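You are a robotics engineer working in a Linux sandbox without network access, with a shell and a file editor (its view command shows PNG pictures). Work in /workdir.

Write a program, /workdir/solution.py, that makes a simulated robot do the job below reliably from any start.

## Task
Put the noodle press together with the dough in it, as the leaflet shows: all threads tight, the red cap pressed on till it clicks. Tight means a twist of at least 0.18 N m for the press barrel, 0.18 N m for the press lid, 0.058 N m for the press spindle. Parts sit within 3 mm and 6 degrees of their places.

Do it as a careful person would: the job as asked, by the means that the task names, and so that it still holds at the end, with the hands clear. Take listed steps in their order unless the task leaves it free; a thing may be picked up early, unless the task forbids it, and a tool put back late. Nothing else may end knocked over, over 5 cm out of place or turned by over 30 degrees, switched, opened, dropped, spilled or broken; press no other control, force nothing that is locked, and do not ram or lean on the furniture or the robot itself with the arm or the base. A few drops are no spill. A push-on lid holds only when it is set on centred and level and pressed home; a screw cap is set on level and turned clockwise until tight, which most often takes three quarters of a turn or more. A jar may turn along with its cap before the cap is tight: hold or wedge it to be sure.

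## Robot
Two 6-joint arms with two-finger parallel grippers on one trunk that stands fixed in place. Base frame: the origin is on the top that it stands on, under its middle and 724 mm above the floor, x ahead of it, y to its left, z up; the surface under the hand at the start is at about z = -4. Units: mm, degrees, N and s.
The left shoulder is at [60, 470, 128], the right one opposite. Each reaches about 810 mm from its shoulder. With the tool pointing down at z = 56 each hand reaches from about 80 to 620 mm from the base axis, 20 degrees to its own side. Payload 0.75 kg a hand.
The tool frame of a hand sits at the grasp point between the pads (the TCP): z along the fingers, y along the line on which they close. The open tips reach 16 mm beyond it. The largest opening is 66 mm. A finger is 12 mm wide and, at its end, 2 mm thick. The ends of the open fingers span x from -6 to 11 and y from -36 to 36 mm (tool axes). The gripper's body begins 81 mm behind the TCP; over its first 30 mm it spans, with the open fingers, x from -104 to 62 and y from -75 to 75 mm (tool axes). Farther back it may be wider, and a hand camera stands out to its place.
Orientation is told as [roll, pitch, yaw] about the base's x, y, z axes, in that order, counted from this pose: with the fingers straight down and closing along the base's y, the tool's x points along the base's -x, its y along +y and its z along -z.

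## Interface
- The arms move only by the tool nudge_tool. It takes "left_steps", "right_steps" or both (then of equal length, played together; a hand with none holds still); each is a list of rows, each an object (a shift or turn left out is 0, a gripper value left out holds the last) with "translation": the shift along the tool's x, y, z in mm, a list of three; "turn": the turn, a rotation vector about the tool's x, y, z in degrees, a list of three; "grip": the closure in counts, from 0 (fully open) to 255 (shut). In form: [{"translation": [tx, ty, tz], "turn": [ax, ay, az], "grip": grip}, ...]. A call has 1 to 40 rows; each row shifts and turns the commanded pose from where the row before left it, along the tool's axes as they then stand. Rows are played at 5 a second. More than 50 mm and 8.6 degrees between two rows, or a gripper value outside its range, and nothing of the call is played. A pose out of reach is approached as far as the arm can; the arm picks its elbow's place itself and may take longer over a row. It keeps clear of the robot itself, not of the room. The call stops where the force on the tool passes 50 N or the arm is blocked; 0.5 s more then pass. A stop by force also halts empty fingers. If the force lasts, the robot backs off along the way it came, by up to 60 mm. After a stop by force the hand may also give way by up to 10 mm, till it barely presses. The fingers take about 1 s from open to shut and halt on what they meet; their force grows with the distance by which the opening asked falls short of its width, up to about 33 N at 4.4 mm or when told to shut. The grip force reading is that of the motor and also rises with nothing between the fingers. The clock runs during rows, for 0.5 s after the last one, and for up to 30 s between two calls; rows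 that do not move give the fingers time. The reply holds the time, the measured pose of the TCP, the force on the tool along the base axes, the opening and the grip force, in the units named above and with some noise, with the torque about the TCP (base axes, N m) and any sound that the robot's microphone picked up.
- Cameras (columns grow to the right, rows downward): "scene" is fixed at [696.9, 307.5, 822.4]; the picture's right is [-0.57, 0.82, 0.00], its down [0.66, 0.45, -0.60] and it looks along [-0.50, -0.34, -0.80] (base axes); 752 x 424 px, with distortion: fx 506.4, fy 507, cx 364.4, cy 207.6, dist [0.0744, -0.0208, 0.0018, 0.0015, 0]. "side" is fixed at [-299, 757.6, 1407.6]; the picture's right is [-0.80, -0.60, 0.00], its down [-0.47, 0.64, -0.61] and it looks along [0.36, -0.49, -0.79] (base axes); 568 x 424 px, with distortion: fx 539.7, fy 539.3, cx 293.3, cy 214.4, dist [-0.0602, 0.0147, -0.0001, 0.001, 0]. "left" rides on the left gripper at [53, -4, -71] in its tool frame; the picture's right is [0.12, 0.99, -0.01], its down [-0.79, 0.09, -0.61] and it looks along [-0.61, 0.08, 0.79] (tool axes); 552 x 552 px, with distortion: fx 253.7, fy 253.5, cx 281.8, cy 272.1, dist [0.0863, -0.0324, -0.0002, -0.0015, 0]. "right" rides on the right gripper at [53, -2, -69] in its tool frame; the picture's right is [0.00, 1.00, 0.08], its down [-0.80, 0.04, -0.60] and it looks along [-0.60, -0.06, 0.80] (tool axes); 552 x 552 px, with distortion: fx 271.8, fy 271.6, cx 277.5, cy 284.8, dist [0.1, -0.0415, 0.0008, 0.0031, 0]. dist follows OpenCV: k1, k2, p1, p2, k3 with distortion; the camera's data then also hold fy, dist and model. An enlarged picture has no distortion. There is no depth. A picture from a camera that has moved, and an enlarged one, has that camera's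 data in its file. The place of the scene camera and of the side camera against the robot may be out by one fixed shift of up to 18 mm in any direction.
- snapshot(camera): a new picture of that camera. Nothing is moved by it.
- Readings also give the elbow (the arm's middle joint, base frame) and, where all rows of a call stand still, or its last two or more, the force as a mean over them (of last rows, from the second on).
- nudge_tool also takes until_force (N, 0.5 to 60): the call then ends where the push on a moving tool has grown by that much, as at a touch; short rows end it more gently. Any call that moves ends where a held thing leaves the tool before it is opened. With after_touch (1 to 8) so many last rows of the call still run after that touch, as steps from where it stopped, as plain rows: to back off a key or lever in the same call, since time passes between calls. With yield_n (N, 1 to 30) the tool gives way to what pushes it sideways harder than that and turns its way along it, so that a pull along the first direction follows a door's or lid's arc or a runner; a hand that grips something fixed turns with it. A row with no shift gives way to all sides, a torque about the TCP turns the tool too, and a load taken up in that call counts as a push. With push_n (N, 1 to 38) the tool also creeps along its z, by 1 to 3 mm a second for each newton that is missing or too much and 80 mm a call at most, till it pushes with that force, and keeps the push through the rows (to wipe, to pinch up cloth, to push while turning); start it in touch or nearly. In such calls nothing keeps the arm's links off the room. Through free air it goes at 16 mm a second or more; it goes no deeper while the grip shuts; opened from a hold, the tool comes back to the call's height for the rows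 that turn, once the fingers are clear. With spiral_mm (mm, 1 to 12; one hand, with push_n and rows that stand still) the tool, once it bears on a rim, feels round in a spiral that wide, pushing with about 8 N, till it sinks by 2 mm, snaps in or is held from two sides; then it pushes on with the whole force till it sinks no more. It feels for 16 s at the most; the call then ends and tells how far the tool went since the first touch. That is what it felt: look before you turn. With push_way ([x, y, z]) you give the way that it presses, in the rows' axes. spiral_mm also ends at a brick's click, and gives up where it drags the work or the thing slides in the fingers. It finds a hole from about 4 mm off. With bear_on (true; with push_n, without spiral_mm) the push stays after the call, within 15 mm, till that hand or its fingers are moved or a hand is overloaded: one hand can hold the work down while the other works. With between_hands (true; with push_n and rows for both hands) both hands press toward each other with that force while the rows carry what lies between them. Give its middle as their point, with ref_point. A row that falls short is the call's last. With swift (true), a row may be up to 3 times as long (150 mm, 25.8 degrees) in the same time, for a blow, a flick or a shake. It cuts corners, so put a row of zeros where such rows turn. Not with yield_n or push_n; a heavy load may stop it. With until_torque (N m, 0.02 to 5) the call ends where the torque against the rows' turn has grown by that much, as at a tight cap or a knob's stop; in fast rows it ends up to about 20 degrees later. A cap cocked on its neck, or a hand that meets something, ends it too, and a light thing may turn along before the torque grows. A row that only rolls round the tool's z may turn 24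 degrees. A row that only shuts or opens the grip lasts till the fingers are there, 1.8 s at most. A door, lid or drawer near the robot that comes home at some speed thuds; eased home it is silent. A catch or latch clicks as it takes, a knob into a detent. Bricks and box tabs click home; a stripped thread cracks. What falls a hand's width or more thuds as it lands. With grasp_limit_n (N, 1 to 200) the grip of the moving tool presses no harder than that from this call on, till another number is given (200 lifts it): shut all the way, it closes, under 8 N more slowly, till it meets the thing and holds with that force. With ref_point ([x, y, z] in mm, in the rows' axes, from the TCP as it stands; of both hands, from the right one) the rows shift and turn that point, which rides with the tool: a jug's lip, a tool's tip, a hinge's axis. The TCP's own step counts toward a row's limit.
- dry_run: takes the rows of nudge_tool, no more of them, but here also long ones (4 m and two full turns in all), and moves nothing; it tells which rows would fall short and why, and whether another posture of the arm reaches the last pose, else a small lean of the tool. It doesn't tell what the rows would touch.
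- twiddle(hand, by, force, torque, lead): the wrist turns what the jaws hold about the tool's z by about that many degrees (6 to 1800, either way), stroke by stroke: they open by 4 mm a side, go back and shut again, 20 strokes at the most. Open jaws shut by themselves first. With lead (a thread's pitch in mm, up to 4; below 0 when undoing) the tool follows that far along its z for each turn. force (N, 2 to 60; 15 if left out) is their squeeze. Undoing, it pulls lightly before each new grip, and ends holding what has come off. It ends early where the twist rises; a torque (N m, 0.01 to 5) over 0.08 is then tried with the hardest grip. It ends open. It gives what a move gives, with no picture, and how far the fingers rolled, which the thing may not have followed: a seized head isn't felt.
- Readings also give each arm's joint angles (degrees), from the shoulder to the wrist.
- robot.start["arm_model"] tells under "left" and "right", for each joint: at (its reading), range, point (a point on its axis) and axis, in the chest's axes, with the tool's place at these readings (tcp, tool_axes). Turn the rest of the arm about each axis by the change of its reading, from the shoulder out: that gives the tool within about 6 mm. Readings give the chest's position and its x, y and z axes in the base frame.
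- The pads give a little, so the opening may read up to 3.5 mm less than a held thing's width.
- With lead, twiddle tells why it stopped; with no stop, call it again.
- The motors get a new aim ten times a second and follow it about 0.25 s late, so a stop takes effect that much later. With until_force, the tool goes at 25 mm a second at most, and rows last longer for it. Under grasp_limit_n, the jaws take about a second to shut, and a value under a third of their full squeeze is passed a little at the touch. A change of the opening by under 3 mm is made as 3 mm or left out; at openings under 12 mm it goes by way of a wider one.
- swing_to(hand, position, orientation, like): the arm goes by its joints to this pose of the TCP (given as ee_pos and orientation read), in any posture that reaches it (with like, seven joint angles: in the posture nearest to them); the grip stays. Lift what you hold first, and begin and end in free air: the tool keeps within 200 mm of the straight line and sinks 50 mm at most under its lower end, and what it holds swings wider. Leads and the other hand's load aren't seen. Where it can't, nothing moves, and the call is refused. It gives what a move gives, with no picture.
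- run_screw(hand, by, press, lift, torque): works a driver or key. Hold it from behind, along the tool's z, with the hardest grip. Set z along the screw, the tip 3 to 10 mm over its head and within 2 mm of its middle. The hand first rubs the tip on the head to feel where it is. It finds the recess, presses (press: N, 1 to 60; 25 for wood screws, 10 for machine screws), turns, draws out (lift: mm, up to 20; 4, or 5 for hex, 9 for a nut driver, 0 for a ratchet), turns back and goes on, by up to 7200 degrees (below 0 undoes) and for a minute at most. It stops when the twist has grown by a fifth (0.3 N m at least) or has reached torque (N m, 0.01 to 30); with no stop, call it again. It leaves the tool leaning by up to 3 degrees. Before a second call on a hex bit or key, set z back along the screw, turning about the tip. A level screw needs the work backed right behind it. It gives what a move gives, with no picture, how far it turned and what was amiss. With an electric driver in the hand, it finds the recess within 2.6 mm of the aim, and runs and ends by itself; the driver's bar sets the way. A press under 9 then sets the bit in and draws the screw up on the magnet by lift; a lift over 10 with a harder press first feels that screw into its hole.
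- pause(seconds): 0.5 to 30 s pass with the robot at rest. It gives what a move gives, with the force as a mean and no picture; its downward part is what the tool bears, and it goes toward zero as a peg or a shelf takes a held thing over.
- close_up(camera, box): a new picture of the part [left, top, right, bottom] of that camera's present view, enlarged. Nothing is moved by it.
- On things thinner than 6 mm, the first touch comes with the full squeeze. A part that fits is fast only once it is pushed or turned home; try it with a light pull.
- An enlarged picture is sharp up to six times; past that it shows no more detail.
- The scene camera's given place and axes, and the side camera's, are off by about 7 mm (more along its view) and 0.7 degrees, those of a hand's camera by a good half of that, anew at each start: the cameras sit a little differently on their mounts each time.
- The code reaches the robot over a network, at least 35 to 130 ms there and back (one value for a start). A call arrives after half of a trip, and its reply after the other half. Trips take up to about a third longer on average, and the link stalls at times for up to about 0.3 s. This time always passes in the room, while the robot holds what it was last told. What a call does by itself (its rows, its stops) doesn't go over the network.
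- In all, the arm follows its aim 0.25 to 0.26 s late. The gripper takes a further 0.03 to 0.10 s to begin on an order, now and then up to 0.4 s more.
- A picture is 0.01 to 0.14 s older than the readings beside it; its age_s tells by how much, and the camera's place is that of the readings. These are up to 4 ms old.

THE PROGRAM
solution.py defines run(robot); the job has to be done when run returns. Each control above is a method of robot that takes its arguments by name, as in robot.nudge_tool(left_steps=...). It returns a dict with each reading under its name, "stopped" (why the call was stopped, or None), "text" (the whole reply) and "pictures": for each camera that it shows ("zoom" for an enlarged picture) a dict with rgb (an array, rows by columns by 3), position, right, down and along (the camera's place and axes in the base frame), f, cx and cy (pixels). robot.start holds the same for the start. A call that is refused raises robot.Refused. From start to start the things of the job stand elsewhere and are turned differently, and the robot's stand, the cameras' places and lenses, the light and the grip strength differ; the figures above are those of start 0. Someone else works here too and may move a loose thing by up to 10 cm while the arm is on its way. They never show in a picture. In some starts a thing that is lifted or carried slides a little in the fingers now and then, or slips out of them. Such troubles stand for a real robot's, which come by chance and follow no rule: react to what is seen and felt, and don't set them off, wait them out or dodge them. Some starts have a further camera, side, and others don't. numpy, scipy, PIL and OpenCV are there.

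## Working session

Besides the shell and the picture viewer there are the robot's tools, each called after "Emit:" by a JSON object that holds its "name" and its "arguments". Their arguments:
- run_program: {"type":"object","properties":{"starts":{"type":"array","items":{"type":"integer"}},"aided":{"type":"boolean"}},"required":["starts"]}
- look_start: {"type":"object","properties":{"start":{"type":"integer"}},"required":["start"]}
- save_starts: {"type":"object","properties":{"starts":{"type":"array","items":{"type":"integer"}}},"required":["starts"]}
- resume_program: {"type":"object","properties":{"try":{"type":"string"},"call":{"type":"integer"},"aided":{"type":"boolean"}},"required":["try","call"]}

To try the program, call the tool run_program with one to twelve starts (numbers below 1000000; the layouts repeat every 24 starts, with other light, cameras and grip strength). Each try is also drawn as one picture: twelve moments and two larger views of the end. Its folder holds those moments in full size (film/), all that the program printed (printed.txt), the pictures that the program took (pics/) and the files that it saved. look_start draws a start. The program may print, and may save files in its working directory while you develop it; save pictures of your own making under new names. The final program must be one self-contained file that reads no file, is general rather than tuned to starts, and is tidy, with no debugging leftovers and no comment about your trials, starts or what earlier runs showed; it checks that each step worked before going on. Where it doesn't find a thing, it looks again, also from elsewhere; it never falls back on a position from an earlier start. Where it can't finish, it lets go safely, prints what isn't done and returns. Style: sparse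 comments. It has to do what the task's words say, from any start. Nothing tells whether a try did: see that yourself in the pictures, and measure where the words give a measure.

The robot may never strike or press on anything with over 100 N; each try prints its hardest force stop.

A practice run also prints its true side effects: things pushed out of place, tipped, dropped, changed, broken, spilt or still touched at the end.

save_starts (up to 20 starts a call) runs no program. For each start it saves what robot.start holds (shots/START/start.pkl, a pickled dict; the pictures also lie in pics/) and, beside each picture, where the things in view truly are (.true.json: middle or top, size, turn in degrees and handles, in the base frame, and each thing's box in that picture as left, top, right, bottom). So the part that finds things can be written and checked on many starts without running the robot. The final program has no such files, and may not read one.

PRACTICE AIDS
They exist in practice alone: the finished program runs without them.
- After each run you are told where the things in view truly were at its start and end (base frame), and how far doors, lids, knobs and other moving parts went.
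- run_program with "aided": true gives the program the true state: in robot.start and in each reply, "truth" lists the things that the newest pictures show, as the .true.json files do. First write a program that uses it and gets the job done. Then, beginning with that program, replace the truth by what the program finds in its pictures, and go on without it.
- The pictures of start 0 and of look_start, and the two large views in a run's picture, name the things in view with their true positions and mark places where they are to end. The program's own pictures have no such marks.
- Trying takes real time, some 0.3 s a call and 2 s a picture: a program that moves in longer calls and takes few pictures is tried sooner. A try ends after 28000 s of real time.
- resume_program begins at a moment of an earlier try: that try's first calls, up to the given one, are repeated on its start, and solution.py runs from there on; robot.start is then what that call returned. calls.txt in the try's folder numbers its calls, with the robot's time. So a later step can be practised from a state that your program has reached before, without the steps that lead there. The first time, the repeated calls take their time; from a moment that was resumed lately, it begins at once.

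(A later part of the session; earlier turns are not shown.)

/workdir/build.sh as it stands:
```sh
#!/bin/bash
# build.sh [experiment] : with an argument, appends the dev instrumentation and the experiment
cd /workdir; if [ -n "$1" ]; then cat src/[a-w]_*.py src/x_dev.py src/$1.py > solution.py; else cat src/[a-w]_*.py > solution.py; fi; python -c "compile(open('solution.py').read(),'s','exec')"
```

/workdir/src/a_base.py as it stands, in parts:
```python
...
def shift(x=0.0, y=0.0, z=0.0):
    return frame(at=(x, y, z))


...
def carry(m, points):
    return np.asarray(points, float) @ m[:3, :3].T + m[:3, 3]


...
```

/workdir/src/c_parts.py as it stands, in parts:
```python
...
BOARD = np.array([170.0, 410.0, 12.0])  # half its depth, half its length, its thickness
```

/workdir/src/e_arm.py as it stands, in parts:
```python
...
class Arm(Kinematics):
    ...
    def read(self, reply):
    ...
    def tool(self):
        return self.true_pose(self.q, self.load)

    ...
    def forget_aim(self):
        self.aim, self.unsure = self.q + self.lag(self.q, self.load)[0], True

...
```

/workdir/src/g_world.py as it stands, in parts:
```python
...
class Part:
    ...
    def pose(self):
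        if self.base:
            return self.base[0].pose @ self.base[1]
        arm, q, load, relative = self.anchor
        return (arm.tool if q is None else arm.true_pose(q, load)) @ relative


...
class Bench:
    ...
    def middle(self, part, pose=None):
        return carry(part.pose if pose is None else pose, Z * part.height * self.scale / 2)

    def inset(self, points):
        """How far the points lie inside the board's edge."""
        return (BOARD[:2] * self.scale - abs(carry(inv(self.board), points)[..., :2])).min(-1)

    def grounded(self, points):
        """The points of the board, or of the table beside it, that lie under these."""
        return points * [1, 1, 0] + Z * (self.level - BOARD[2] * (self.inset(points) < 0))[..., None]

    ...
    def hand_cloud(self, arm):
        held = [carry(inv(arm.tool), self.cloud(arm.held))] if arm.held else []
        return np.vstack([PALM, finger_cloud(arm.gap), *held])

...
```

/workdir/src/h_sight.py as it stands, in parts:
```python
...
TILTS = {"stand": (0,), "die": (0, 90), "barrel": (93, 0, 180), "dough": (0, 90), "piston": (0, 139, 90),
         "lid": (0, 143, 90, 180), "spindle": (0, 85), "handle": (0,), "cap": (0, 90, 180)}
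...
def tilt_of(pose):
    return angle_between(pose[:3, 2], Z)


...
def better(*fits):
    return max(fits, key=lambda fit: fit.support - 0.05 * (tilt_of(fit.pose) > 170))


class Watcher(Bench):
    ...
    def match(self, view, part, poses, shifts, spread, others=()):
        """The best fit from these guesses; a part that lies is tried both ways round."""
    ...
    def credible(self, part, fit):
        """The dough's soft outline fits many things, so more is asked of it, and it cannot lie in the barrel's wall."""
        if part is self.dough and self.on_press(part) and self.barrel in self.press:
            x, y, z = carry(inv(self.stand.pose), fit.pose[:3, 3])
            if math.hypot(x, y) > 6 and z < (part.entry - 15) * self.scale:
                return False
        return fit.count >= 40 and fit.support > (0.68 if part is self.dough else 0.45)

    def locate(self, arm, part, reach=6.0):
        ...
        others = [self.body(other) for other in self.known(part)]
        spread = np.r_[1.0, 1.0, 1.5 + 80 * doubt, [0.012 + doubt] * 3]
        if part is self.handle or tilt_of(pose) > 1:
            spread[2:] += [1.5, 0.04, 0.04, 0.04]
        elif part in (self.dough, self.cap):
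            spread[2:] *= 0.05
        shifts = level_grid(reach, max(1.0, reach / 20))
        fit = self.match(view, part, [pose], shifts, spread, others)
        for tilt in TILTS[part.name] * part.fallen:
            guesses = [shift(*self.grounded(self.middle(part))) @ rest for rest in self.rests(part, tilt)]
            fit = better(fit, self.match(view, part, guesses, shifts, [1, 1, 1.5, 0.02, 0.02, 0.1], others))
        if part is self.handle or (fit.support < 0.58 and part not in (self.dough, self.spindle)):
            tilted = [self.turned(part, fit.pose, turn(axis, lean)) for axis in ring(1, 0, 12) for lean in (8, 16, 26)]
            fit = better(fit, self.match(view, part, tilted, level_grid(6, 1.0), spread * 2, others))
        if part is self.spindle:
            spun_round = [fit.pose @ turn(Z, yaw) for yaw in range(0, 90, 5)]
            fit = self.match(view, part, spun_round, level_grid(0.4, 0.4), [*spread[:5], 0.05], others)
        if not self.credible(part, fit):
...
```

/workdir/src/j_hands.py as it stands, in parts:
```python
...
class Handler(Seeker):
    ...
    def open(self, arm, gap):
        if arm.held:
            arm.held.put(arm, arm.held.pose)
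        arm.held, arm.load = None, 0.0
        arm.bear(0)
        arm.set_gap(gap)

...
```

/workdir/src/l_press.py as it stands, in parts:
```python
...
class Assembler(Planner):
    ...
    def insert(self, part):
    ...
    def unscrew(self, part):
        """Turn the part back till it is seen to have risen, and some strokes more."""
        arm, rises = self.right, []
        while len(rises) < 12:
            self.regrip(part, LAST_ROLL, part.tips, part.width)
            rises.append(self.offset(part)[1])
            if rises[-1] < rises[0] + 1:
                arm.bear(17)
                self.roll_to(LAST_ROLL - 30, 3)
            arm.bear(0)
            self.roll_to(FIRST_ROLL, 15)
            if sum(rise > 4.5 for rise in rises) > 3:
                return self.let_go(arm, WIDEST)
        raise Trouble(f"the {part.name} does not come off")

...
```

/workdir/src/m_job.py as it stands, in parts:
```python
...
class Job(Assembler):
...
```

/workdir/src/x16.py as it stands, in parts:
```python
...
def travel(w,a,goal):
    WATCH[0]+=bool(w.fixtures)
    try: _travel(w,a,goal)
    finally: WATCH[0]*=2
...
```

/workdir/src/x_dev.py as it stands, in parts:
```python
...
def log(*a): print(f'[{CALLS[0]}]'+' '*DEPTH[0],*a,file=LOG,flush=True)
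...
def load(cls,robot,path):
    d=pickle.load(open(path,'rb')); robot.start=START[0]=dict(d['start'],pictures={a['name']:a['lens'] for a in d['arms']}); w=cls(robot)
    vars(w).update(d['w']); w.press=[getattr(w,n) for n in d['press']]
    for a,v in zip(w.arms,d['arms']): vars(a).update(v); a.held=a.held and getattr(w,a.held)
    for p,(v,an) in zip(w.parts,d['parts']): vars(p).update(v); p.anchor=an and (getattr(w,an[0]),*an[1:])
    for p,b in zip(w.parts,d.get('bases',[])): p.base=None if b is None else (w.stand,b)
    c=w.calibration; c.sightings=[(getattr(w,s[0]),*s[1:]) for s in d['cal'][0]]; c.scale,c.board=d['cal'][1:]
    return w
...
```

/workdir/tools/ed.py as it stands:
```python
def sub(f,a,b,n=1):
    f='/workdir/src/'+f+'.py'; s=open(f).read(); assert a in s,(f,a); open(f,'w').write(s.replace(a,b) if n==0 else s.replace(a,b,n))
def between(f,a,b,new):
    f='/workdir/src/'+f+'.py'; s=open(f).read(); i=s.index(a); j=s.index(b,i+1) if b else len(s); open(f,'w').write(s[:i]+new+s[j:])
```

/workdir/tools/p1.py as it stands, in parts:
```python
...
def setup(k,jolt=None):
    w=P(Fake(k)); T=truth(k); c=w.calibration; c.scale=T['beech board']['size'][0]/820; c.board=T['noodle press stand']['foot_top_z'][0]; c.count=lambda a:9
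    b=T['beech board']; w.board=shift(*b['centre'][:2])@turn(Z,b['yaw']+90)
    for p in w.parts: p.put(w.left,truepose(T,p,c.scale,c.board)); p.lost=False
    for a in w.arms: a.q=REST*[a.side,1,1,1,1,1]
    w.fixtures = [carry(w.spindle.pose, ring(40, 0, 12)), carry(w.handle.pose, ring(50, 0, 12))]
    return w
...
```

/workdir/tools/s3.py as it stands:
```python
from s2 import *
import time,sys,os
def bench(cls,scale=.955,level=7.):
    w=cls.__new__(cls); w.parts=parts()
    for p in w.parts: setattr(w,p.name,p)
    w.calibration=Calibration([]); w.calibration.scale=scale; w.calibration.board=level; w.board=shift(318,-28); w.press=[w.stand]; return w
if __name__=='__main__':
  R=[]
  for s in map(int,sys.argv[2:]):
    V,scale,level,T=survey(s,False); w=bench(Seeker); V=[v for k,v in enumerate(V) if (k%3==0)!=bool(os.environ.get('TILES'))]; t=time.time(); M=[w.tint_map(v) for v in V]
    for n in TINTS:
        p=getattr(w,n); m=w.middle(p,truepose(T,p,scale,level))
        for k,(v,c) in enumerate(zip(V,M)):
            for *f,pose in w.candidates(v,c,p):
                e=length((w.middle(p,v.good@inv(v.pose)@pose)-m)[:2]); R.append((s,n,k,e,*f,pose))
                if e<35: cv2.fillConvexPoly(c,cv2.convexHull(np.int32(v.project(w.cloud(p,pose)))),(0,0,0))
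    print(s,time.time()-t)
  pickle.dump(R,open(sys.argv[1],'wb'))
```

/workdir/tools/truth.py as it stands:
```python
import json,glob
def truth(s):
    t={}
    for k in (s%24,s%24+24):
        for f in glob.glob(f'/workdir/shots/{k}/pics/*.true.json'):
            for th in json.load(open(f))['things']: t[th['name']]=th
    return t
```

Emit:
{"name": "run_program", "arguments": {"starts": [123,124,125,126,127,128,129,118], "aided": true}}

```text
start 123: the program ran to its end; ended at 1419 s after 825 calls; force stops 0; side effects: none; picture: runs/034_start123/film.png
truly, at the start (base frame, mm): noodle press stand middle [364.0, 4.0, 46.0], turned 34.0 degrees; brass noodle die middle [207.0, 118.0, 16.0], turned 77.0 degrees; noodle dough middle [399.0, 310.0, 35.0], turned 26.0 degrees; white piston middle [267.0, 185.0, 23.0], turned 135.0 degrees; black cross handle middle [290.0, -262.0, 25.0], turned 102.0 degrees; press barrel middle [353.0, 349.0, 38.0], turned 49.0 degrees; press lid middle [360.0, -131.0, 25.0], turned 38.0 degrees; press spindle middle [407.0, -297.0, 54.0], turned -46.0 degrees; red end cap middle [222.0, -344.0, 19.0], turned -173.0 degrees; beech board middle [317.0, -21.0, 16.0], turned -89.0 degrees; noodle press leaflet middle [610.0, -58.0, 132.0], turned -91.0 degrees
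truly, at the end (base frame, mm): noodle press stand middle [244.0, -55.0, 46.0], turned 37.0 degrees; brass noodle die middle [244.0, -54.0, 82.0], turned 58.0 degrees; noodle dough middle [245.0, -53.0, 110.0], turned -57.0 degrees; white piston middle [243.0, -56.0, 146.0], turned 135.0 degrees; black cross handle middle [244.0, -55.0, 228.0], turned -54.0 degrees; press barrel middle [244.0, -55.0, 114.0], turned 58.0 degrees; press lid middle [244.0, -55.0, 162.0], turned 169.0 degrees; press spindle middle [244.0, -55.0, 202.0], turned 37.0 degrees; red end cap middle [244.0, -55.0, 243.0], turned 24.0 degrees; napkin middle [646.0, 415.0, 21.0], its own corners [[602.0, 300.0, 9.0], [639.0, 378.0, 0.0], [681.0, 505.0, 0.0], [595.0, 391.0, 26.0]], 17% lying open
Setback: the dough landed against the barrel's wall
Setback: the left arm was stopped: stopped in row 18 (left hand): the held thing left the tool; the commanded pose is now the measured one
Setback: the right arm was stopped: stopped in row 7 (right hand): the held thing left the tool; the commanded pose is now the measured one
The noodle press is assembled.
calls 825 real 2102

start 124: the program ran to its end; ended at 1046 s after 591 calls; force stops 0; side effects: none; picture: runs/034_start124/film.png
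truly, at the start (base frame, mm): noodle press stand middle [323.0, 31.0, 40.0], turned 74.0 degrees; brass noodle die middle [186.0, 118.0, 10.0], turned -51.0 degrees; noodle dough middle [413.0, 292.0, 29.0], turned -147.0 degrees; white piston middle [206.0, 318.0, 18.0], turned 42.0 degrees; black cross handle middle [273.0, -245.0, 17.0], turned -49.0 degrees; press barrel middle [338.0, 305.0, 33.0], turned 108.0 degrees; press lid middle [372.0, -154.0, 20.0], turned 41.0 degrees; press spindle middle [395.0, -258.0, 48.0], turned 152.0 degrees; red end cap middle [163.0, -159.0, 13.0], turned -95.0 degrees; beech board middle [328.0, -2.0, 10.0], turned -93.0 degrees; noodle press leaflet middle [591.0, -29.0, 127.0], turned -93.0 degrees
truly, at the end (base frame, mm): noodle press stand middle [261.0, -82.0, 40.0], turned 58.0 degrees; brass noodle die middle [261.0, -82.0, 76.0], turned -51.0 degrees; noodle dough middle [263.0, -81.0, 104.0], turned 142.0 degrees; white piston middle [261.0, -82.0, 139.0], turned 25.0 degrees; black cross handle middle [261.0, -82.0, 221.0], turned 151.0 degrees; press barrel middle [261.0, -82.0, 108.0], turned 132.0 degrees; press lid middle [261.0, -82.0, 155.0], turned 97.0 degrees; press spindle middle [261.0, -82.0, 194.0], turned 57.0 degrees; red end cap middle [261.0, -82.0, 236.0], turned 39.0 degrees; napkin middle [651.0, 433.0, 15.0], its own corners [[603.0, 319.0, 4.0], [643.0, 396.0, -5.0], [690.0, 522.0, -5.0], [599.0, 411.0, 20.0]], 17% lying open
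Setback: there is no room to take the cap
The noodle press is assembled.
calls 591 real 1640

start 125: the program ran to its end; ended at 1236 s after 715 calls; force stops 0; side effects: none; picture: runs/034_start125/film.png
truly, at the start (base frame, mm): noodle press stand middle [393.0, 1.0, 40.0], turned -79.0 degrees; brass noodle die middle [214.0, -124.0, 9.0], turned 89.0 degrees; noodle dough middle [416.0, 346.0, 28.0], turned 125.0 degrees; white piston middle [259.0, 249.0, 17.0], turned -70.0 degrees; black cross handle middle [302.0, -246.0, 18.0], turned 94.0 degrees; press barrel middle [377.0, 143.0, 32.0], turned -2.0 degrees; press lid middle [392.0, -120.0, 19.0], turned -51.0 degrees; press spindle middle [452.0, -257.0, 48.0], turned -107.0 degrees; red end cap middle [212.0, 135.0, 12.0], turned 149.0 degrees; beech board middle [360.0, -8.0, 9.0], turned -92.0 degrees; noodle press leaflet middle [631.0, -40.0, 126.0], turned -92.0 degrees; napkin middle [676.0, 433.0, 14.0], its own corners [[630.0, 318.0, 3.0], [668.0, 396.0, -6.0], [713.0, 522.0, -6.0], [624.0, 410.0, 19.0]], 17% lying open
truly, at the end (base frame, mm): noodle press stand middle [381.0, -137.0, 40.0], turned -99.0 degrees; brass noodle die middle [381.0, -138.0, 76.0], turned 66.0 degrees; noodle dough middle [381.0, -138.0, 104.0], turned 47.0 degrees; white piston middle [380.0, -138.0, 140.0], turned -128.0 degrees; black cross handle middle [381.0, -137.0, 223.0], turned 120.0 degrees; press barrel middle [381.0, -137.0, 108.0], turned 21.0 degrees; press lid middle [381.0, -137.0, 156.0], turned 20.0 degrees; press spindle middle [381.0, -137.0, 196.0], turned 123.0 degrees; red end cap middle [381.0, -137.0, 238.0], turned -88.0 degrees; napkin middle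 [676.0, 433.0, 14.0], its own corners [[630.0, 318.0, 3.0], [668.0, 396.0, -6.0], [713.0, 522.0, -6.0], [624.0, 410.0, 19.0]], 17% lying open
Setback: the dough landed against the barrel's wall
The noodle press is assembled.
calls 715 real 1953

start 126: the program ran to its end; ended at 1441 s after 816 calls; force stops 0; side effects: none; picture: runs/034_start126/film.png
truly, at the start (base frame, mm): noodle press stand middle [347.0, -27.0, 41.0], turned 34.0 degrees; brass noodle die middle [255.0, -188.0, 10.0], turned 24.0 degrees; noodle dough middle [446.0, 140.0, 29.0], turned 33.0 degrees; white piston middle [262.0, 179.0, 18.0], turned -106.0 degrees; black cross handle middle [301.0, -290.0, 17.0], turned 105.0 degrees; press barrel middle [357.0, 290.0, 33.0], turned -47.0 degrees; press lid middle [504.0, -286.0, 20.0], turned -17.0 degrees; press spindle middle [422.0, -294.0, 49.0], turned -74.0 degrees; red end cap middle [279.0, 91.0, 13.0], turned 135.0 degrees; beech board middle [352.0, -38.0, 10.0], turned -87.0 degrees; noodle press leaflet middle [617.0, -40.0, 126.0], turned -87.0 degrees
truly, at the end (base frame, mm): noodle press stand middle [370.0, -153.0, 41.0], turned 19.0 degrees; brass noodle die middle [370.0, -153.0, 77.0], turned -92.0 degrees; noodle dough middle [368.0, -152.0, 106.0], turned -24.0 degrees; white piston middle [369.0, -153.0, 143.0], turned -140.0 degrees; black cross handle middle [370.0, -152.0, 228.0], turned 78.0 degrees; press barrel middle [370.0, -153.0, 111.0], turned -156.0 degrees; press lid middle [370.0, -153.0, 160.0], turned 146.0 degrees; press spindle middle [370.0, -153.0, 200.0], turned -17.0 degrees; red end cap middle [370.0, -153.0, 242.0], turned -139.0 degrees; napkin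 middle [634.0, 425.0, 15.0], its own corners [[597.0, 307.0, 3.0], [630.0, 387.0, -6.0], [665.0, 517.0, -6.0], [585.0, 398.0, 20.0]], 17% lying open
Setback: the barrel is not where it was
Setback: the dough landed against the barrel's wall
The noodle press is assembled.
calls 816 real 2202

start 127: the program ran to its end; ended at 984 s after 572 calls; force stops 0; side effects: none; picture: runs/034_start127/film.png
truly, at the start (base frame, mm): noodle press stand middle [371.0, -11.0, 38.0], turned 91.0 degrees; brass noodle die middle [287.0, 333.0, 8.0], turned 70.0 degrees; noodle dough middle [413.0, 119.0, 27.0], turned -15.0 degrees; white piston middle [177.0, 133.0, 15.0], turned 104.0 degrees; black cross handle middle [309.0, -241.0, 14.0], turned 115.0 degrees; press barrel middle [468.0, 332.0, 29.0], turned 76.0 degrees; press lid middle [368.0, -152.0, 17.0], turned 87.0 degrees; press spindle middle [394.0, -260.0, 46.0], turned 53.0 degrees; red end cap middle [230.0, 41.0, 11.0], turned -153.0 degrees; beech board middle [327.0, -3.0, 8.0], turned -89.0 degrees; noodle press leaflet middle [592.0, -10.0, 124.0], turned -89.0 degrees
truly, at the end (base frame, mm): noodle press stand middle [266.0, -78.0, 38.0], turned 77.0 degrees; brass noodle die middle [265.0, -77.0, 74.0], turned 32.0 degrees; noodle dough middle [265.0, -79.0, 102.0], turned -117.0 degrees; white piston middle [266.0, -77.0, 138.0], turned 88.0 degrees; black cross handle middle [266.0, -78.0, 221.0], turned -79.0 degrees; press barrel middle [266.0, -78.0, 107.0], turned -133.0 degrees; press lid middle [266.0, -78.0, 155.0], turned -115.0 degrees; press spindle middle [266.0, -78.0, 194.0], turned 99.0 degrees; red end cap middle [266.0, -78.0, 236.0],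 turned -1.0 degrees; napkin middle [619.0, 454.0, 13.0], its own corners [[579.0, 337.0, 1.0], [614.0, 417.0, -8.0], [651.0, 545.0, -8.0], [569.0, 428.0, 18.0]], 17% lying open
The noodle press is assembled.
calls 572 real 1571

start 128: the program ran to its end; ended at 1462 s after 840 calls; force stops 0; side effects: none; picture: runs/034_start128/film.png
truly, at the start (base frame, mm): noodle press stand middle [323.0, -31.0, 40.0], turned -85.0 degrees; brass noodle die middle [172.0, 110.0, 9.0], turned -28.0 degrees; noodle dough middle [434.0, 264.0, 29.0], turned 49.0 degrees; white piston middle [245.0, 173.0, 17.0], turned 67.0 degrees; black cross handle middle [279.0, -274.0, 19.0], turned 93.0 degrees; press barrel middle [284.0, 322.0, 33.0], turned -25.0 degrees; press lid middle [348.0, -334.0, 19.0], turned 115.0 degrees; press spindle middle [405.0, -265.0, 49.0], turned -90.0 degrees; red end cap middle [214.0, -75.0, 12.0], turned 138.0 degrees; beech board middle [307.0, -30.0, 9.0], turned -87.0 degrees; noodle press leaflet middle [597.0, 33.0, 126.0], turned -85.0 degrees
truly, at the end (base frame, mm): noodle press stand middle [354.0, -130.0, 40.0], turned -95.0 degrees; brass noodle die middle [354.0, -130.0, 77.0], turned -97.0 degrees; noodle dough middle [354.0, -130.0, 106.0], turned -130.0 degrees; white piston middle [354.0, -129.0, 143.0], turned 16.0 degrees; black cross handle middle [354.0, -130.0, 228.0], turned 143.0 degrees; press barrel middle [354.0, -130.0, 111.0], turned -132.0 degrees; press lid middle [354.0, -130.0, 160.0], turned 9.0 degrees; press spindle middle [354.0, -130.0, 200.0], turned -40.0 degrees; red end cap middle [354.0, -130.0, 243.0], turned -30.0 degrees; napkin middle [603.0, 474.0,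 14.0], its own corners [[568.0, 355.0, 2.0], [599.0, 436.0, -6.0], [632.0, 566.0, -6.0], [554.0, 446.0, 19.0]], 17% lying open
Setback: the left arm was stopped: stopped in row 20 (left hand): the held thing left the tool; the commanded pose is now the measured one
Setback: there is no room to take the die
Setback: the right arm was stopped: stopped in row 7 (right hand): the held thing left the tool; the commanded pose is now the measured one
Setback: the dough landed against the barrel's wall
The noodle press is assembled.
calls 840 real 2200

start 129: the program ran to its end; ended at 1032 s after 582 calls; force stops 0; side effects: none; picture: runs/034_start129/film.png
truly, at the start (base frame, mm): noodle press stand middle [397.0, -45.0, 46.0], turned -43.0 degrees; brass noodle die middle [202.0, 263.0, 15.0], turned -21.0 degrees; noodle dough middle [397.0, 318.0, 34.0], turned 41.0 degrees; white piston middle [202.0, 98.0, 23.0], turned 48.0 degrees; black cross handle middle [301.0, -297.0, 24.0], turned 89.0 degrees; press barrel middle [331.0, 238.0, 38.0], turned 65.0 degrees; press lid middle [435.0, -215.0, 25.0], turned -151.0 degrees; press spindle middle [445.0, -285.0, 54.0], turned 91.0 degrees; red end cap middle [220.0, -252.0, 18.0], turned -74.0 degrees; beech board middle [342.0, -54.0, 15.0], turned -86.0 degrees; noodle press leaflet middle [621.0, -53.0, 132.0], turned -88.0 degrees
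truly, at the end (base frame, mm): noodle press stand middle [324.0, -124.0, 46.0], turned -47.0 degrees; brass noodle die middle [324.0, -125.0, 82.0], turned -95.0 degrees; noodle dough middle [322.0, -125.0, 111.0], turned -53.0 degrees; white piston middle [324.0, -124.0, 147.0], turned -4.0 degrees; black cross handle middle [324.0, -125.0, 231.0], turned -82.0 degrees; press barrel middle [324.0, -124.0, 115.0], turned -24.0 degrees; press lid middle [324.0, -124.0, 164.0], turned 126.0 degrees; press spindle middle [324.0, -124.0, 204.0], turned -173.0 degrees; red end cap middle [324.0, -124.0, 246.0], turned -26.0 degrees; napkin middle [643.0, 412.0, 20.0], its own corners [[605.0, 294.0, 8.0], [638.0, 375.0, -1.0], [674.0, 504.0, -1.0], [593.0, 385.0, 25.0]], 17% lying open
The noodle press is assembled.
calls 582 real 1635

start 118: the program ran to its end; ended at 1224 s after 744 calls; force stops 0; side effects: none; picture: runs/034_start118/film.png
truly, at the start (base frame, mm): noodle press stand middle [370.0, 15.0, 42.0], turned -75.0 degrees; brass noodle die middle [186.0, 228.0, 10.0], turned -58.0 degrees; noodle dough middle [332.0, 187.0, 30.0], turned -98.0 degrees; white piston middle [244.0, 14.0, 18.0], turned 109.0 degrees; black cross handle middle [350.0, -278.0, 20.0], turned 96.0 degrees; press barrel middle [414.0, 325.0, 34.0], turned 36.0 degrees; press lid middle [447.0, -154.0, 20.0], turned -16.0 degrees; press spindle middle [457.0, -265.0, 51.0], turned 167.0 degrees; red end cap middle [198.0, 52.0, 13.0], turned -107.0 degrees; beech board middle [353.0, -33.0, 10.0], turned -83.0 degrees; noodle press leaflet middle [621.0, -1.0, 126.0], turned -83.0 degrees
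truly, at the end (base frame, mm): noodle press stand middle [324.0, -102.0, 42.0], turned -106.0 degrees; brass noodle die middle [325.0, -102.0, 80.0], turned 28.0 degrees; noodle dough middle [324.0, -103.0, 110.0], turned -112.0 degrees; white piston middle [324.0, -102.0, 148.0], turned 106.0 degrees; black cross handle middle [324.0, -102.0, 235.0], turned -105.0 degrees; press barrel middle [324.0, -102.0, 115.0], turned -14.0 degrees; press lid middle [324.0, -102.0, 165.0], turned -87.0 degrees; press spindle middle [324.0, -102.0, 207.0], turned 161.0 degrees; red end cap middle [324.0, -102.0, 251.0], turned -16.0 degrees; napkin middle [606.0, 464.0, 14.0], its own corners [[578.0, 343.0, 3.0], [605.0, 426.0, -6.0], [630.0, 558.0, -6.0], [559.0, 433.0, 19.0]], 17% lying open
Setback: the dough landed against the barrel's wall
The noodle press is assembled.
calls 744 real 2035
```

```bash
cd /workdir; grep -h "WATCH" runs/034_start126/log.txt | sed 's/  */ /g'; grep "TRUE barrel" runs/034_start126/log.txt | head -8| sed 's/  */ /g'; for s in 123 125 118; do echo == $s; grep -A1 -h "RISE" runs/034_start$s/log.txt | grep RISE | sed 's/.*float64(\(.....\).*/\1/' | tr '\n' ' '; echo; grep "TT barrel" runs/034_start$s/log.txt | sed 's/.*dz \(\S*\) stand.* \(\S*\)$/\1\/\2/' | tr '\n' ' '; echo; done; for d in runs/034*; do echo $d; grep "SEAT dough\|TT dough" $d/log.txt | sed 's/  */ /g; s/ across.*//; s/tilt.*//' | uniq | tr '\n' ' '; echo; done
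```

```text
[63] WATCH [ 447.98 -240.08 301.11] [357.0, 290.0, 33.0]
[65] WATCH [ 440.68 -271.85 298.16] [357.0, 290.0, 33.0]
[67] WATCH [ 430.43 -300.03 295.6 ] [357.0, 290.0, 33.0]
[69] WATCH [ 418.34 -326.38 292.99] [357.0, 290.0, 33.0]
[71] WATCH [ 402.64 -351.81 287.57] [357.0, 290.0, 33.0]
[73] WATCH [ 385.36 -375.77 282.69] [357.0, 290.0, 33.0]
[75] WATCH [ 366.47 -397.07 275.64] [357.0, 290.0, 33.0]
[77] WATCH [ 345.52 -414.22 266.95] [357.0, 290.0, 33.0]
[79] WATCH [ 331.57 -425.3 260.09] [357.0, 290.0, 33.0]
[81] TRUE barrel [350.0, 192.0, 33.0] -160.0 93 
[114] TRUE barrel [350.0, 193.0, 54.0] -159.0 93 
[116] TRUE barrel [232.0, 15.0, 79.0] -153.0 1 
[118] TRUE barrel [232.0, 16.0, 58.0] -153.0 1 
[119] TRUE barrel [233.0, 15.0, 51.0] -153.0 0 
[172] TRUE barrel [232.0, 14.0, 72.0] -153.0 0 
[174] TRUE barrel [341.0, -165.0, 138.0] -26.0 0 
[177] TRUE barrel [370.0, -152.0, 141.0] -26.0 0 
== 123
0.314 1.927 3.324 5.073 5.765 5.998 5.956 
0.6/40.0 0.6/40.0 1.6/40.0 3.6/40.0 5.6/40.0 5.6/40.0 5.6/40.0 5.6/40.0 5.6/40.0 0.6/37.0 
== 125
0.127 1.605 3.511 4.949 6.158 6.188 6.142 
0.3/-89.0 0.3/-89.0 2.3/-89.0 4.3/-89.0 5.3/-89.0 7.3/-89.0 7.3/-89.0 6.3/-89.0 7.3/-89.0 0.3/-95.0 
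== 118
0.280 1.423 3.303 4.991 4.864 4.858 5.092 
0.2/-91.0 0.2/-91.0 2.2/-91.0 4.2/-90.0 6.2/-90.0 6.2/-90.0 6.2/-90.0 6.2/-90.0 6.2/-90.0 0.2/-104.0 
runs/034_start118
[276] SEAT dough [-2.14 -1.77 -0.18] [277] TT dough off [-2. -2.]  [348] TT dough off [-2. -2.]  [370] TT dough off [-2. -2.]  [389] TT dough off [ -60. -122.]  [484] SEAT dough [-1.07 -1.76 -0.68] [485] TT dough off [ 0. -2.]  [486] TT dough off [ 0. -2.]  
runs/034_start123
[269] SEAT dough [-1.65 -2.8 -0.19] [270] TT dough off [-1. -3.]  [341] TT dough off [-1. -3.]  [360] TT dough off [-1. -3.]  [377] TT dough off [ -25. -131.]  [474] SEAT dough [ 0.54 1.67 -0.01] [475] TT dough off [1. 3.]  [476] TT dough off [1. 3.]  
runs/034_start124
[336] SEAT dough [ 1.08 1.01 -0.03] [337] TT dough off [1. 2.]  [338] TT dough off [1. 2.]  
runs/034_start125
[262] SEAT dough [-3.25 -0.78 0.04] [263] TT dough off [-3. -1.]  [330] TT dough off [-3. -1.]  [347] TT dough off [-3. -1.]  [368] TT dough off [-135. 28.]  [459] SEAT dough [ 0.08 -0.37 0.05] [460] TT dough off [ 0. -1.]  [461] TT dough off [ 0. -1.]  
runs/034_start126
[294] SEAT dough [-1.88 -2.26 -0.29] [295] TT dough off [-2. -3.]  [370] TT dough off [-1. -3.]  [387] TT dough off [-1. -3.]  [404] TT dough off [ 114. -234.]  [514] SEAT dough [-2.01 0.51 -0.01] [515] TT dough off [-2. 1.]  [516] TT dough off [-2. 1.]  
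runs/034_start127
[297] SEAT dough [-0.66 -1.57 -0.2 ] [298] TT dough off [ 0. -1.]  [299] TT dough off [ 0. -1.]  
runs/034_start128
[378] SEAT dough [-3.06 -1.98 0.18] [379] TT dough off [-2. -1.]  [448] TT dough off [-2. -1.]  [467] TT dough off [-2. -1.]  [484] TT dough off [-155. -27.]  [569] SEAT dough [-1.18 -0.89 0.13] [570] TT dough off [-1. -1.]  [571] TT dough off [-1. -1.]  
runs/034_start129
[287] SEAT dough [-1.56 -0.76 0.01] [288] TT dough off [-2. -1.]  [289] TT dough off [-2. -1.]  
```

```bash
cd /workdir && python tools/rs.py 034 | cut -c1-160; n=$(grep -n "no room to take the cap" runs/034_start124/log.txt | head -1 | cut -d: -f1); sed -n "$((n-22)),$((n+1))p" runs/034_start124/log.txt | sed 's/  */ /g' | cut -c1-170;  n=$(grep -n "no room to take the die" runs/034_start128/log.txt | head -1 | cut -d: -f1); sed -n "$((n-22)),$((n+1))p" runs/034_start128/log.txt | sed 's/  */ /g' | cut -c1-170
```

```text
== 118 (L22) OK 744 calls 1223.7 s
[87] set_down left <[408.9 -77.1 8.7] z[0. 0.] h80>
[88] TRUE barrel [411.0, -78.0, 77.0] 78.0 1 
[89] fit s=0.76 n=487 [ 0.02 -0.01 0.02 0.01 0.08 0.01] <[407.8 -77.5 36. ] z[-0.3 0.1] h80>
[89] held True <[-43. -0.2 52.7] z[39.7 0.1] h180>
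[90] TRUE barrel [413.0, -77.0, 58.0] 78.0 1 
[90] glide miss [ 0.3 0.12 -0.06] <[409.4 -71.9 84.6] z[ -6.9 -38.8] h-101> F[0.9, -1.8, 1.6] M[0.17, 0.05, -0.04] gap 49.8 32.3N
[91] TRUE barrel [414.0, -77.0, 50.0] 78.0 1 
[91] glide miss [-0.83 -0.09 -3.38] <[410.6 -71.6 76.8] z[ -6.9 -39.3] h-101> F[0.5, -1.1, 2.8] M[0.18, 0.06, 0.02] gap 49.8 32.0N
[91] let_go left 66.00
[93] gap (66.00) <[409.9 -71.2 76.6] z[ -7.2 -39.2] h-101> F[-2.35, 2.53, -1.83] M[-0.08, -0.04, 0.07] gap 65.8 0.1N
[94] glide miss [ 0.21 -0.05 0.87] <[415.6 -39. 109.5] z[ -7.4 -39.3] h-101> F[8.9, -11.0, -1.2] M[0.01, -0.03, 0.1] gap 65.8 0.0N
[94] locate left barrel 10
[95] fit s=0.76 n=726 [-0.64 0.21 -0.16 -0.1 0.29 0. ] <[410. -77. 8.8] z[0.3 0.1] h80>
[95] -> locate True
[95] site [258.67 -81.86 8.66]
[95] move cap
[95] take right cap (4,20,0,0,3.00)
[97] gap (34.61) <[ 326.4 -426.8 262. ] z[-2. 3.1] h-171> F[6.9, 1.28, 4.32] M[0.02, 0.13, 0.13] gap 34.9 0.1N
[98] locate right cap 12
[99] fit s=0.53 n=143 [-0.3 -2.26 0.03 -0. -0. -0. ] <[ 158.6 -156.9 -3.3] z[-0. 0.] h0>
[99] fit s=0.55 n=134 [ 0.1 -0.24 0.07 0.01 0.02 0.01] <[ 161.3 -152.3 -2.5] z[-12.5 -21.8] h-3>
[99] -> locate True
[99] !! there is no room to take the cap
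[99] !! there is no room to take the cap
[159] fit s=0.02 n=202 [-0.01 -0.48 0.52 -0.01 0.29 0.04] <[254.2 35.7 30.7] z[-57.1 -0.6] h-122>
[159] fit s=0.02 n=207 [-0.29 0.96 0.52 -0.03 -0.12 -0.34] <[245.3 42.6 31.2] z[57.1 0.2] h58>
[159] -> locate False
[159] locate right die 45
[160] TRUE die [364.0, -20.0, 9.0] -113.0 0 
[160] fit s=0.02 n=172 [ 0.44 0.37 0.73 0.13 -0.11 -0. ] <[315.8 11.5 7.4] z[-0.1 -0.1] h0>
[160] fit s=0.01 n=190 [ 0.19 0.08 0.63 0.14 -0.24 -0. ] <[311.1 53.9 7.9] z[-0.2 -0.1] h-0>
[160] fit s=0.09 n=219 [-1.93 -0.22 -0.48 -0.01 -0.21 -7.58] <[223.2 4.8 28.9] z[56.8 -7.6] h173>
[160] fit s=0.02 n=193 [ 0.54 0.19 0.64 -0.01 -0.03 -1.18] <[255.8 48.6 29.5] z[-56.6 8.7] h-9>
[160] fit s=0.41 n=77 [-5.98 -0.68 -1.25 1.51 2.68 2.29] <[211.8 -2.2 29.9] z[50.2 -4.8] h-1>
[160] fit s=0.67 n=57 [-1.06 1.27 1.67 -0.11 -1.28 0.01] <[216.1 4.3 31.7] z[-49.6 4.8] h179>
[160] -> locate True
[160] locate right die
[161] fit s=0.52 n=92 [ 0.01 0.15 6.28 -5.39 -9.21 7.66] <[215.7 5.2 38.6] z[-44.4 -4.6] h179>
[161] fit s=0.55 n=64 [ 0.07 1.44 0.5 -1.59 0.15 0.05] <[206. 7. 7.8] z[0.1 1.6] h0>
[161] fit s=0.38 n=59 [ 0.44 -0.09 1.51 -0.01 -1.19 -1.15] <[217.2 3.5 31. ] z[-57.3 1.2] h179>
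[161] fit s=0.32 n=93 [-0.32 -0.87 3.57 -0.02 -1.32 0.66] <[208.2 3.8 34.4] z[57.3 -0.5] h179>
[161] fit s=0.91 n=44 [ 2.15 2.64 9.49 -7.96 16.34 3.14] <[203.9 11. 18.6] z[38.3 9.9] h-2>
[161] -> locate True
[161] locate right barrel 18
[162] fit s=0.82 n=308 [ 0.45 0.04 0.65 -0.1 0.04 -0. ] <[198.2 6.1 7. ] z[0. 0.1] h0>
[162] -> locate True
[162] !! there is no room to take the die
[162] !! there is no room to take the dieTraceback (most recent call last):
  File "/workdir/tools/rs.py", line 18, in <module>
    if t.startswith('take'): thing=t.split()[2]
                                   ~~~~~~~~~^^^
IndexError: list index out of range
```

```bash
cd /workdir && sed -i "s/if t.startswith('take'):/if t.startswith('take '):/" tools/rs.py; cat > /tmp/n.py <<'E'
import glob,re,collections
R=collections.defaultdict(list)
for d in sorted(glob.glob('/workdir/runs/0[23]*/log.txt')):
    run=int(d.split('/')[3][:3])
    if run not in(28,29,30,32,34): continue
    cur=None
    for l in open(d):
        m=re.match(r'\[(\d+)\] +locate \w+ (\w+)',l)
        if m: cur=m[2]; F=[]
        m=re.search(r'\[(\d+)\] +fit s=(\S+) n=(\d+)',l)
        if m and cur: F.append((float(m[2]),int(m[3]),m[1]))
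        if '-> locate ' in l and cur:
            if 'True' in l: s,n,c=max(F); R[cur].append((n,s,d.split('/')[3].replace('start','')+'@'+c))
            cur=None
for k,v in R.items(): v.sort(); print(k,len(v),v[:6],v[len(v)//2][0])
E
python /tmp/n.py; cd tools; python - <<'E'
from p1 import *
for n in ('cap','dough','die','piston','lid'):
    o=[]
    for k in range(24):
        w=setup(k); w.calibration.scale=.92; o.append((round(float(w.inset(w.middle(getattr(w,n))))),k))
    print(n,sorted(o)[:5])
E
grep "find cap\|^\[.*scale" ../runs/034_start124/log.txt | head
```

```text
stand 323 [(509, 0.72, '029_106@166'), (592, 0.75, '032_118@35'), (602, 0.76, '034_118@35'), (617, 0.73, '028_86@29'), (621, 0.78, '029_97@42'), (625, 0.72, '030_109@60')] 778
piston 241 [(120, 0.99, '029_97@302'), (179, 0.55, '029_97@348'), (181, 0.54, '029_97@372'), (188, 0.85, '029_97@322'), (188, 0.87, '029_97@318'), (188, 0.88, '029_97@324')] 333
lid 319 [(169, 0.8, '029_101@315'), (319, 0.86, '032_122@46'), (320, 0.8, '032_122@48'), (320, 0.86, '029_104@48'), (321, 0.84, '029_104@46'), (323, 0.84, '032_118@52')] 493
barrel 448 [(219, 0.79, '030_111@139'), (233, 0.77, '030_112@128'), (243, 0.63, '028_85@148'), (284, 0.84, '029_93@191'), (307, 0.55, '032_118@72'), (308, 0.82, '034_128@162')] 747
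die 221 [(44, 0.91, '034_128@161'), (57, 0.67, '034_128@160'), (176, 0.48, '028_84@33'), (190, 0.94, '030_113@35'), (195, 0.84, '030_113@33'), (195, 0.88, '028_89@27')] 303
dough 230 [(40, 0.94, '028_88@437'), (55, 0.8, '029_95@68'), (62, 0.73, '028_88@353'), (70, 0.95, '034_118@352'), (72, 0.94, '034_128@378'), (75, 0.95, '034_123@269')] 193
spindle 283 [(108, 0.78, '028_91@318'), (178, 0.46, '028_85@489'), (195, 0.66, '032_115@352'), (196, 0.56, '028_85@485'), (211, 0.66, '034_126@562'), (230, 0.46, '028_85@490')] 296
handle 110 [(250, 0.87, '032_118@479'), (253, 0.9, '028_89@483'), (257, 0.87, '034_118@659'), (258, 0.87, '032_118@451'), (259, 0.86, '028_89@501'), (259, 0.87, '034_118@687')] 294
cap 157 [(106, 0.75, '032_121@662'), (106, 0.77, '032_121@640'), (106, 0.8, '032_115@574'), (106, 0.81, '032_115@557'), (106, 0.81, '032_122@628'), (107, 0.83, '034_124@132')] 142
cap [(0, 4), (3, 5), (4, 15), (8, 19), (11, 11)]
dough [(10, 9), (11, 18), (14, 8), (14, 21), (21, 5)]
die [(8, 4), (9, 19), (13, 2), (14, 12), (15, 5)]
piston [(-3, 10), (-2, 16), (9, 7), (11, 17), (18, 4)]
lid [(18, 6), (19, 19), (25, 1), (35, 18), (40, 16)]
[22]  find cap [ 21.   4. -17.] tilt 2/0 marks 0.65 0.00 35
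[61]  find cap [-6. -1.  5.] tilt 1/0 marks 0.38 0.00 244
[61] scale 0.931 0.934 level 8.7 [6.0, 75.0] <[321.4  -4.    0. ] z[0. 0.] h-2>
[120]  find cap LOST  marks 0.00 0.00 439
[126]  find cap [-11.   5.  -9.] tilt 0/0 marks 0.55 0.00 477
```

```bash
cd /workdir && cat > solution.py <<'E'
def run(robot):
    print(robot.start["text"][:700].replace("\n"," | "))
    for k in range(3):
        r=robot.snapshot(camera="side")
        print([(t["centre"],t["yaw"]) for t in r["truth"] if "barrel" in t["name"]])
        robot.pause(seconds=0.5)
E
```

```text
(no output)
```

Emit:
{"name": "resume_program", "arguments": {"try": "033_start126", "call": 64, "aided": true}}

```text
start 126: the program ran to its end; ended at 189 s after 6 calls; force stops 0; side effects: np barrel on the floor; picture: runs/035_start126/film.png
truly, at the start (base frame, mm): noodle press stand middle [347.0, -27.0, 41.0], turned 34.0 degrees; brass noodle die middle [255.0, -188.0, 10.0], turned 24.0 degrees; noodle dough middle [446.0, 140.0, 29.0], turned 33.0 degrees; white piston middle [262.0, 179.0, 18.0], turned -106.0 degrees; black cross handle middle [301.0, -290.0, 17.0], turned 105.0 degrees; press barrel middle [357.0, 290.0, 33.0], turned -47.0 degrees; press lid middle [504.0, -286.0, 20.0], turned -17.0 degrees; press spindle middle [422.0, -294.0, 49.0], turned -74.0 degrees; red end cap middle [279.0, 91.0, 13.0], turned 135.0 degrees; beech board middle [352.0, -38.0, 10.0], turned -87.0 degrees; noodle press leaflet middle [617.0, -40.0, 126.0], turned -87.0 degrees
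truly, at the end (base frame, mm): noodle press stand middle [347.0, -27.0, 41.0], turned 34.0 degrees; brass noodle die middle [255.0, -188.0, 10.0], turned 24.0 degrees; noodle dough middle [446.0, 140.0, 29.0], turned 33.0 degrees; white piston middle [262.0, 179.0, 18.0], turned -106.0 degrees; black cross handle middle [301.0, -290.0, 17.0], turned 105.0 degrees; press barrel middle [123.0, 1086.0, -698.0], turned -87.0 degrees; press lid middle [504.0, -286.0, 20.0], turned -17.0 degrees; press spindle middle [422.0, -294.0, 49.0], turned -74.0 degrees; red end cap middle [279.0, 91.0, 13.0], turned 135.0 degrees; napkin middle [634.0, 425.0, 15.0], its own corners [[597.0, 307.0, 3.0], [630.0, 387.0, -6.0], [665.0, 517.0, -6.0], [585.0, 398.0, 20.0]], 17% lying open; beech board middle [352.0, -38.0, 10.0], turned -87.0 degrees; noodle press leaflet middle [617.0, -40.0, 126.0], turned -87.0 degrees
t: 185.6 | left_ee_pos: [353.7, 284.8, 84.7] | left_orientation: [-3.1, 28.6, -42.9] | left_contact_force: [1.1, -0.8, 3.7] | left_moment: [0.06, 0.1, -0.1] | left_finger_gap: 65.9 | left_gripper_force: 0.0 | left_joint angles: [33.1, 22.4, 0.0, 91.7, -1.6, 94.6, -8.8] | left_elbow: [201.8, 377.1, 382.9] | right_ee_pos: [333.7, -432.6, 259.9] | right_orientation: [0.1, 0.1, 8.0] | right_contact_force: [7.1, 1.9, 3.6] | right_moment: [0.03, 0.07, 0.07] | right_finger_gap: 65.6 | right_gripper_force: 0.1 | right_joint angles: [7.7, -15.4, 0.0, 100.3, 0.1, 95.2, -0.4] | right_elbow: [38.0, -473.0, 433.1] | left joints allow a turn about the tool's z of: [160.0, -180.0] | chest position: [-0.2, 0.1, 128.0] | chest axes: [[1.0, 0.0, 
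[([228.0, 381.0, 23.0], 85.0)]
[([240.0, 515.0, 22.0], -99.0)]
[([195.0, 730.0, -660.0], 136.0)]
```

```bash
cd /workdir && cat src/[a-w]_*.py > solution.py && cat >> solution.py <<'E'

def run(robot):
    import pickle
    now=robot.start; st=pickle.load(open('/workdir/shots/6/start.pkl','rb')); robot.start=st
    w=Job(robot); a=w.left
    for x in w.arms: x.read(now); x.forget_aim()
    goal=np.radians([-33.1,22.4,91.7,1.6,94.6,8.8]); hand=w.hand_cloud(a)
    _s=Arm.steer
    def steer(a,aims,still=1,**o):
        n=len(aims)-12
        for part in [aims[:n]]+[aims[k:k+1] for k in range(n,len(aims))]:
            _s(a,part,0); r=robot.snapshot(camera='side')
            print(a.reply['t'],a.tool[:3,3].round(),round(carry(a.tool,hand)[:,2].min()),[(t["centre"],t["yaw"],t["tilt"]) for t in r["truth"] if "barrel" in t["name"]])
    Arm.steer=steer
    w.travel(a,goal)
E
```

```text
(no output)
```

Emit:
{"name": "resume_program", "arguments": {"try": "033_start126", "call": 63, "aided": true}}

```text
start 126: the program ran to its end; ended at 195 s after 26 calls; force stops 0; side effects: np barrel on the floor; picture: runs/036_start126/film.png
truly, at the start (base frame, mm): noodle press stand middle [347.0, -27.0, 41.0], turned 34.0 degrees; brass noodle die middle [255.0, -188.0, 10.0], turned 24.0 degrees; noodle dough middle [446.0, 140.0, 29.0], turned 33.0 degrees; white piston middle [262.0, 179.0, 18.0], turned -106.0 degrees; black cross handle middle [301.0, -290.0, 17.0], turned 105.0 degrees; press barrel middle [357.0, 290.0, 33.0], turned -47.0 degrees; press lid middle [504.0, -286.0, 20.0], turned -17.0 degrees; press spindle middle [422.0, -294.0, 49.0], turned -74.0 degrees; red end cap middle [279.0, 91.0, 13.0], turned 135.0 degrees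; beech board middle [352.0, -38.0, 10.0], turned -87.0 degrees; noodle press leaflet middle [617.0, -40.0, 126.0], turned -87.0 degrees
truly, at the end (base frame, mm): noodle press stand middle [347.0, -27.0, 41.0], turned 34.0 degrees; brass noodle die middle [255.0, -188.0, 10.0], turned 24.0 degrees; noodle dough middle [446.0, 140.0, 29.0], turned 33.0 degrees; white piston middle [262.0, 179.0, 18.0], turned -106.0 degrees; black cross handle middle [301.0, -290.0, 17.0], turned 105.0 degrees; press barrel middle [240.0, 517.0, 22.0], turned -99.0 degrees; press lid middle [504.0, -286.0, 20.0], turned -17.0 degrees; press spindle middle [422.0, -294.0, 49.0], turned -74.0 degrees; red end cap middle [279.0, 91.0, 13.0], turned 135.0 degrees; napkin middle [634.0, 425.0, 15.0], its own corners [[597.0, 307.0, 3.0], [630.0, 387.0, -6.0], [665.0, 517.0, -6.0], [585.0, 398.0, 20.0]], 17% lying open; beech board middle [352.0, -38.0, 10.0], turned -87.0 degrees; noodle press leaflet middle [617.0, -40.0, 126.0], turned -87.0 degrees
182.9 [416. 248. 202.] 183 [([357.0, 290.0, 33.0], -47.0, 93)]
183.9 [411. 253. 194.] 173 [([357.0, 290.0, 33.0], -47.0, 93)]
184.8 [407. 255. 186.] 165 [([357.0, 290.0, 33.0], -47.0, 93)]
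185.9 [401. 258. 178.] 157 [([357.0, 290.0, 33.0], -47.0, 93)]
186.9 [396. 261. 171.] 150 [([357.0, 290.0, 33.0], -47.0, 93)]
187.9 [389. 266. 164.] 142 [([357.0, 290.0, 33.0], -47.0, 93)]
188.9 [383. 270. 158.] 137 [([357.0, 290.0, 33.0], -47.0, 93)]
189.8 [377. 276. 151.] 131 [([357.0, 290.0, 33.0], -47.0, 93)]
190.7 [369. 280. 143.] 125 [([357.0, 290.0, 33.0], -47.0, 93)]
191.7 [363. 284. 139.] 122 [([357.0, 290.0, 33.0], -47.0, 93)]
192.6 [359. 287. 123.] 107 [([345.0, 288.0, 33.0], 48.0, 93)]
193.5 [360. 287.  97.] 81 [([229.0, 418.0, 22.0], 89.0, 93)]
194.4 [359. 287.  85.] 69 [([240.0, 512.0, 22.0], -99.0, 93)]
```

```bash
cd /workdir && cat > /tmp/e.py <<'E'
import sys; sys.path.insert(0,'/workdir/tools')
from ed import *
sub('l_press','sum(rise > 4.5 for rise in rises) > 3','sum(rise > 3 for rise in rises) == 4')
sub('h_sight','''fit.support - 0.05 * (tilt_of(fit.pose) > 170))''','''fit.support - 10 / (fit.count + 1) - 0.05 * (tilt_of(fit.pose) > 170))''')
sub('h_sight','''        return fit.count >= 40 and fit.support > (0.68 if part is self.dough else 0.45)''','''        count, support = (40, 0.68) if part is self.dough else (70, 0.45)
        return fit.count >= count and fit.support > support''')
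sub('g_world','(self.inset(points) < 0))','(self.inset(points) < -5))')
sub('h_sight','''        for tilt in TILTS[part.name] * part.fallen:
''','''        if part is self.cap and abs(self.inset(pose[:3, 3]) + 5) < 15:
            step = shift(z=math.copysign(BOARD[2], self.level + 2 - self.middle(part, pose)[2]))
            fit = better(fit, self.match(view, part, [step @ pose], shifts, spread, others))
        for tilt in TILTS[part.name] * part.fallen:
''')
E
python /tmp/e.py && ./build.sh; python -c "
print([2400+24*k+l for l in (10,16) for k in range(7)]+[2404+24*k for k in range(6)])"
```

```text
[2410, 2434, 2458, 2482, 2506, 2530, 2554, 2416, 2440, 2464, 2488, 2512, 2536, 2560, 2404, 2428, 2452, 2476, 2500, 2524]
```

Emit:
{"name": "save_starts", "arguments": {"starts": [2410,2434,2458,2482,2506,2530,2554,2416,2440,2464,2488,2512,2536,2560,2404,2428,2452,2476,2500,2524]}}

```text
shots/2410: start.pkl, pics/000_scene.true.json, pics/000_right.true.json, pics/000_left.true.json, pics/000_side.true.json
shots/2434: start.pkl, pics/000_scene.true.json, pics/000_right.true.json, pics/000_left.true.json, pics/000_side.true.json
shots/2458: start.pkl, pics/000_scene.true.json, pics/000_right.true.json, pics/000_left.true.json, pics/000_side.true.json
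shots/2482: start.pkl, pics/000_scene.true.json, pics/000_right.true.json, pics/000_left.true.json, pics/000_side.true.json
shots/2506: start.pkl, pics/000_scene.true.json, pics/000_right.true.json, pics/000_left.true.json, pics/000_side.true.json
shots/2530: start.pkl, pics/000_scene.true.json, pics/000_right.true.json, pics/000_left.true.json, pics/000_side.true.json
shots/2554: start.pkl, pics/000_scene.true.json, pics/000_right.true.json, pics/000_left.true.json, pics/000_side.true.json
shots/2416: start.pkl, pics/000_scene.true.json, pics/000_right.true.json, pics/000_left.true.json, pics/000_side.true.json
shots/2440: start.pkl, pics/000_scene.true.json, pics/000_right.true.json, pics/000_left.true.json, pics/000_side.true.json
shots/2464: start.pkl, pics/000_scene.true.json, pics/000_right.true.json, pics/000_left.true.json, pics/000_side.true.json
shots/2488: start.pkl, pics/000_scene.true.json, pics/000_right.true.json, pics/000_left.true.json, pics/000_side.true.json
shots/2512: start.pkl, pics/000_scene.true.json, pics/000_right.true.json, pics/000_left.true.json, pics/000_side.true.json
shots/2536: start.pkl, pics/000_scene.true.json, pics/000_right.true.json, pics/000_left.true.json, pics/000_side.true.json
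shots/2560: start.pkl, pics/000_scene.true.json, pics/000_right.true.json, pics/000_left.true.json, pics/000_side.true.json
shots/2404: start.pkl, pics/000_scene.true.json, pics/000_right.true.json, pics/000_left.true.json, pics/000_side.true.json
shots/2428: start.pkl, pics/000_scene.true.json, pics/000_right.true.json, pics/000_left.true.json, pics/000_side.true.json
shots/2452: start.pkl, pics/000_scene.true.json, pics/000_right.true.json, pics/000_left.true.json, pics/000_side.true.json
shots/2476: start.pkl, pics/000_scene.true.json, pics/000_right.true.json, pics/000_left.true.json, pics/000_side.true.json
shots/2500: start.pkl, pics/000_scene.true.json, pics/000_right.true.json, pics/000_left.true.json, pics/000_side.true.json
shots/2524: start.pkl, pics/000_scene.true.json, pics/000_right.true.json, pics/000_left.true.json, pics/000_side.true.json
```

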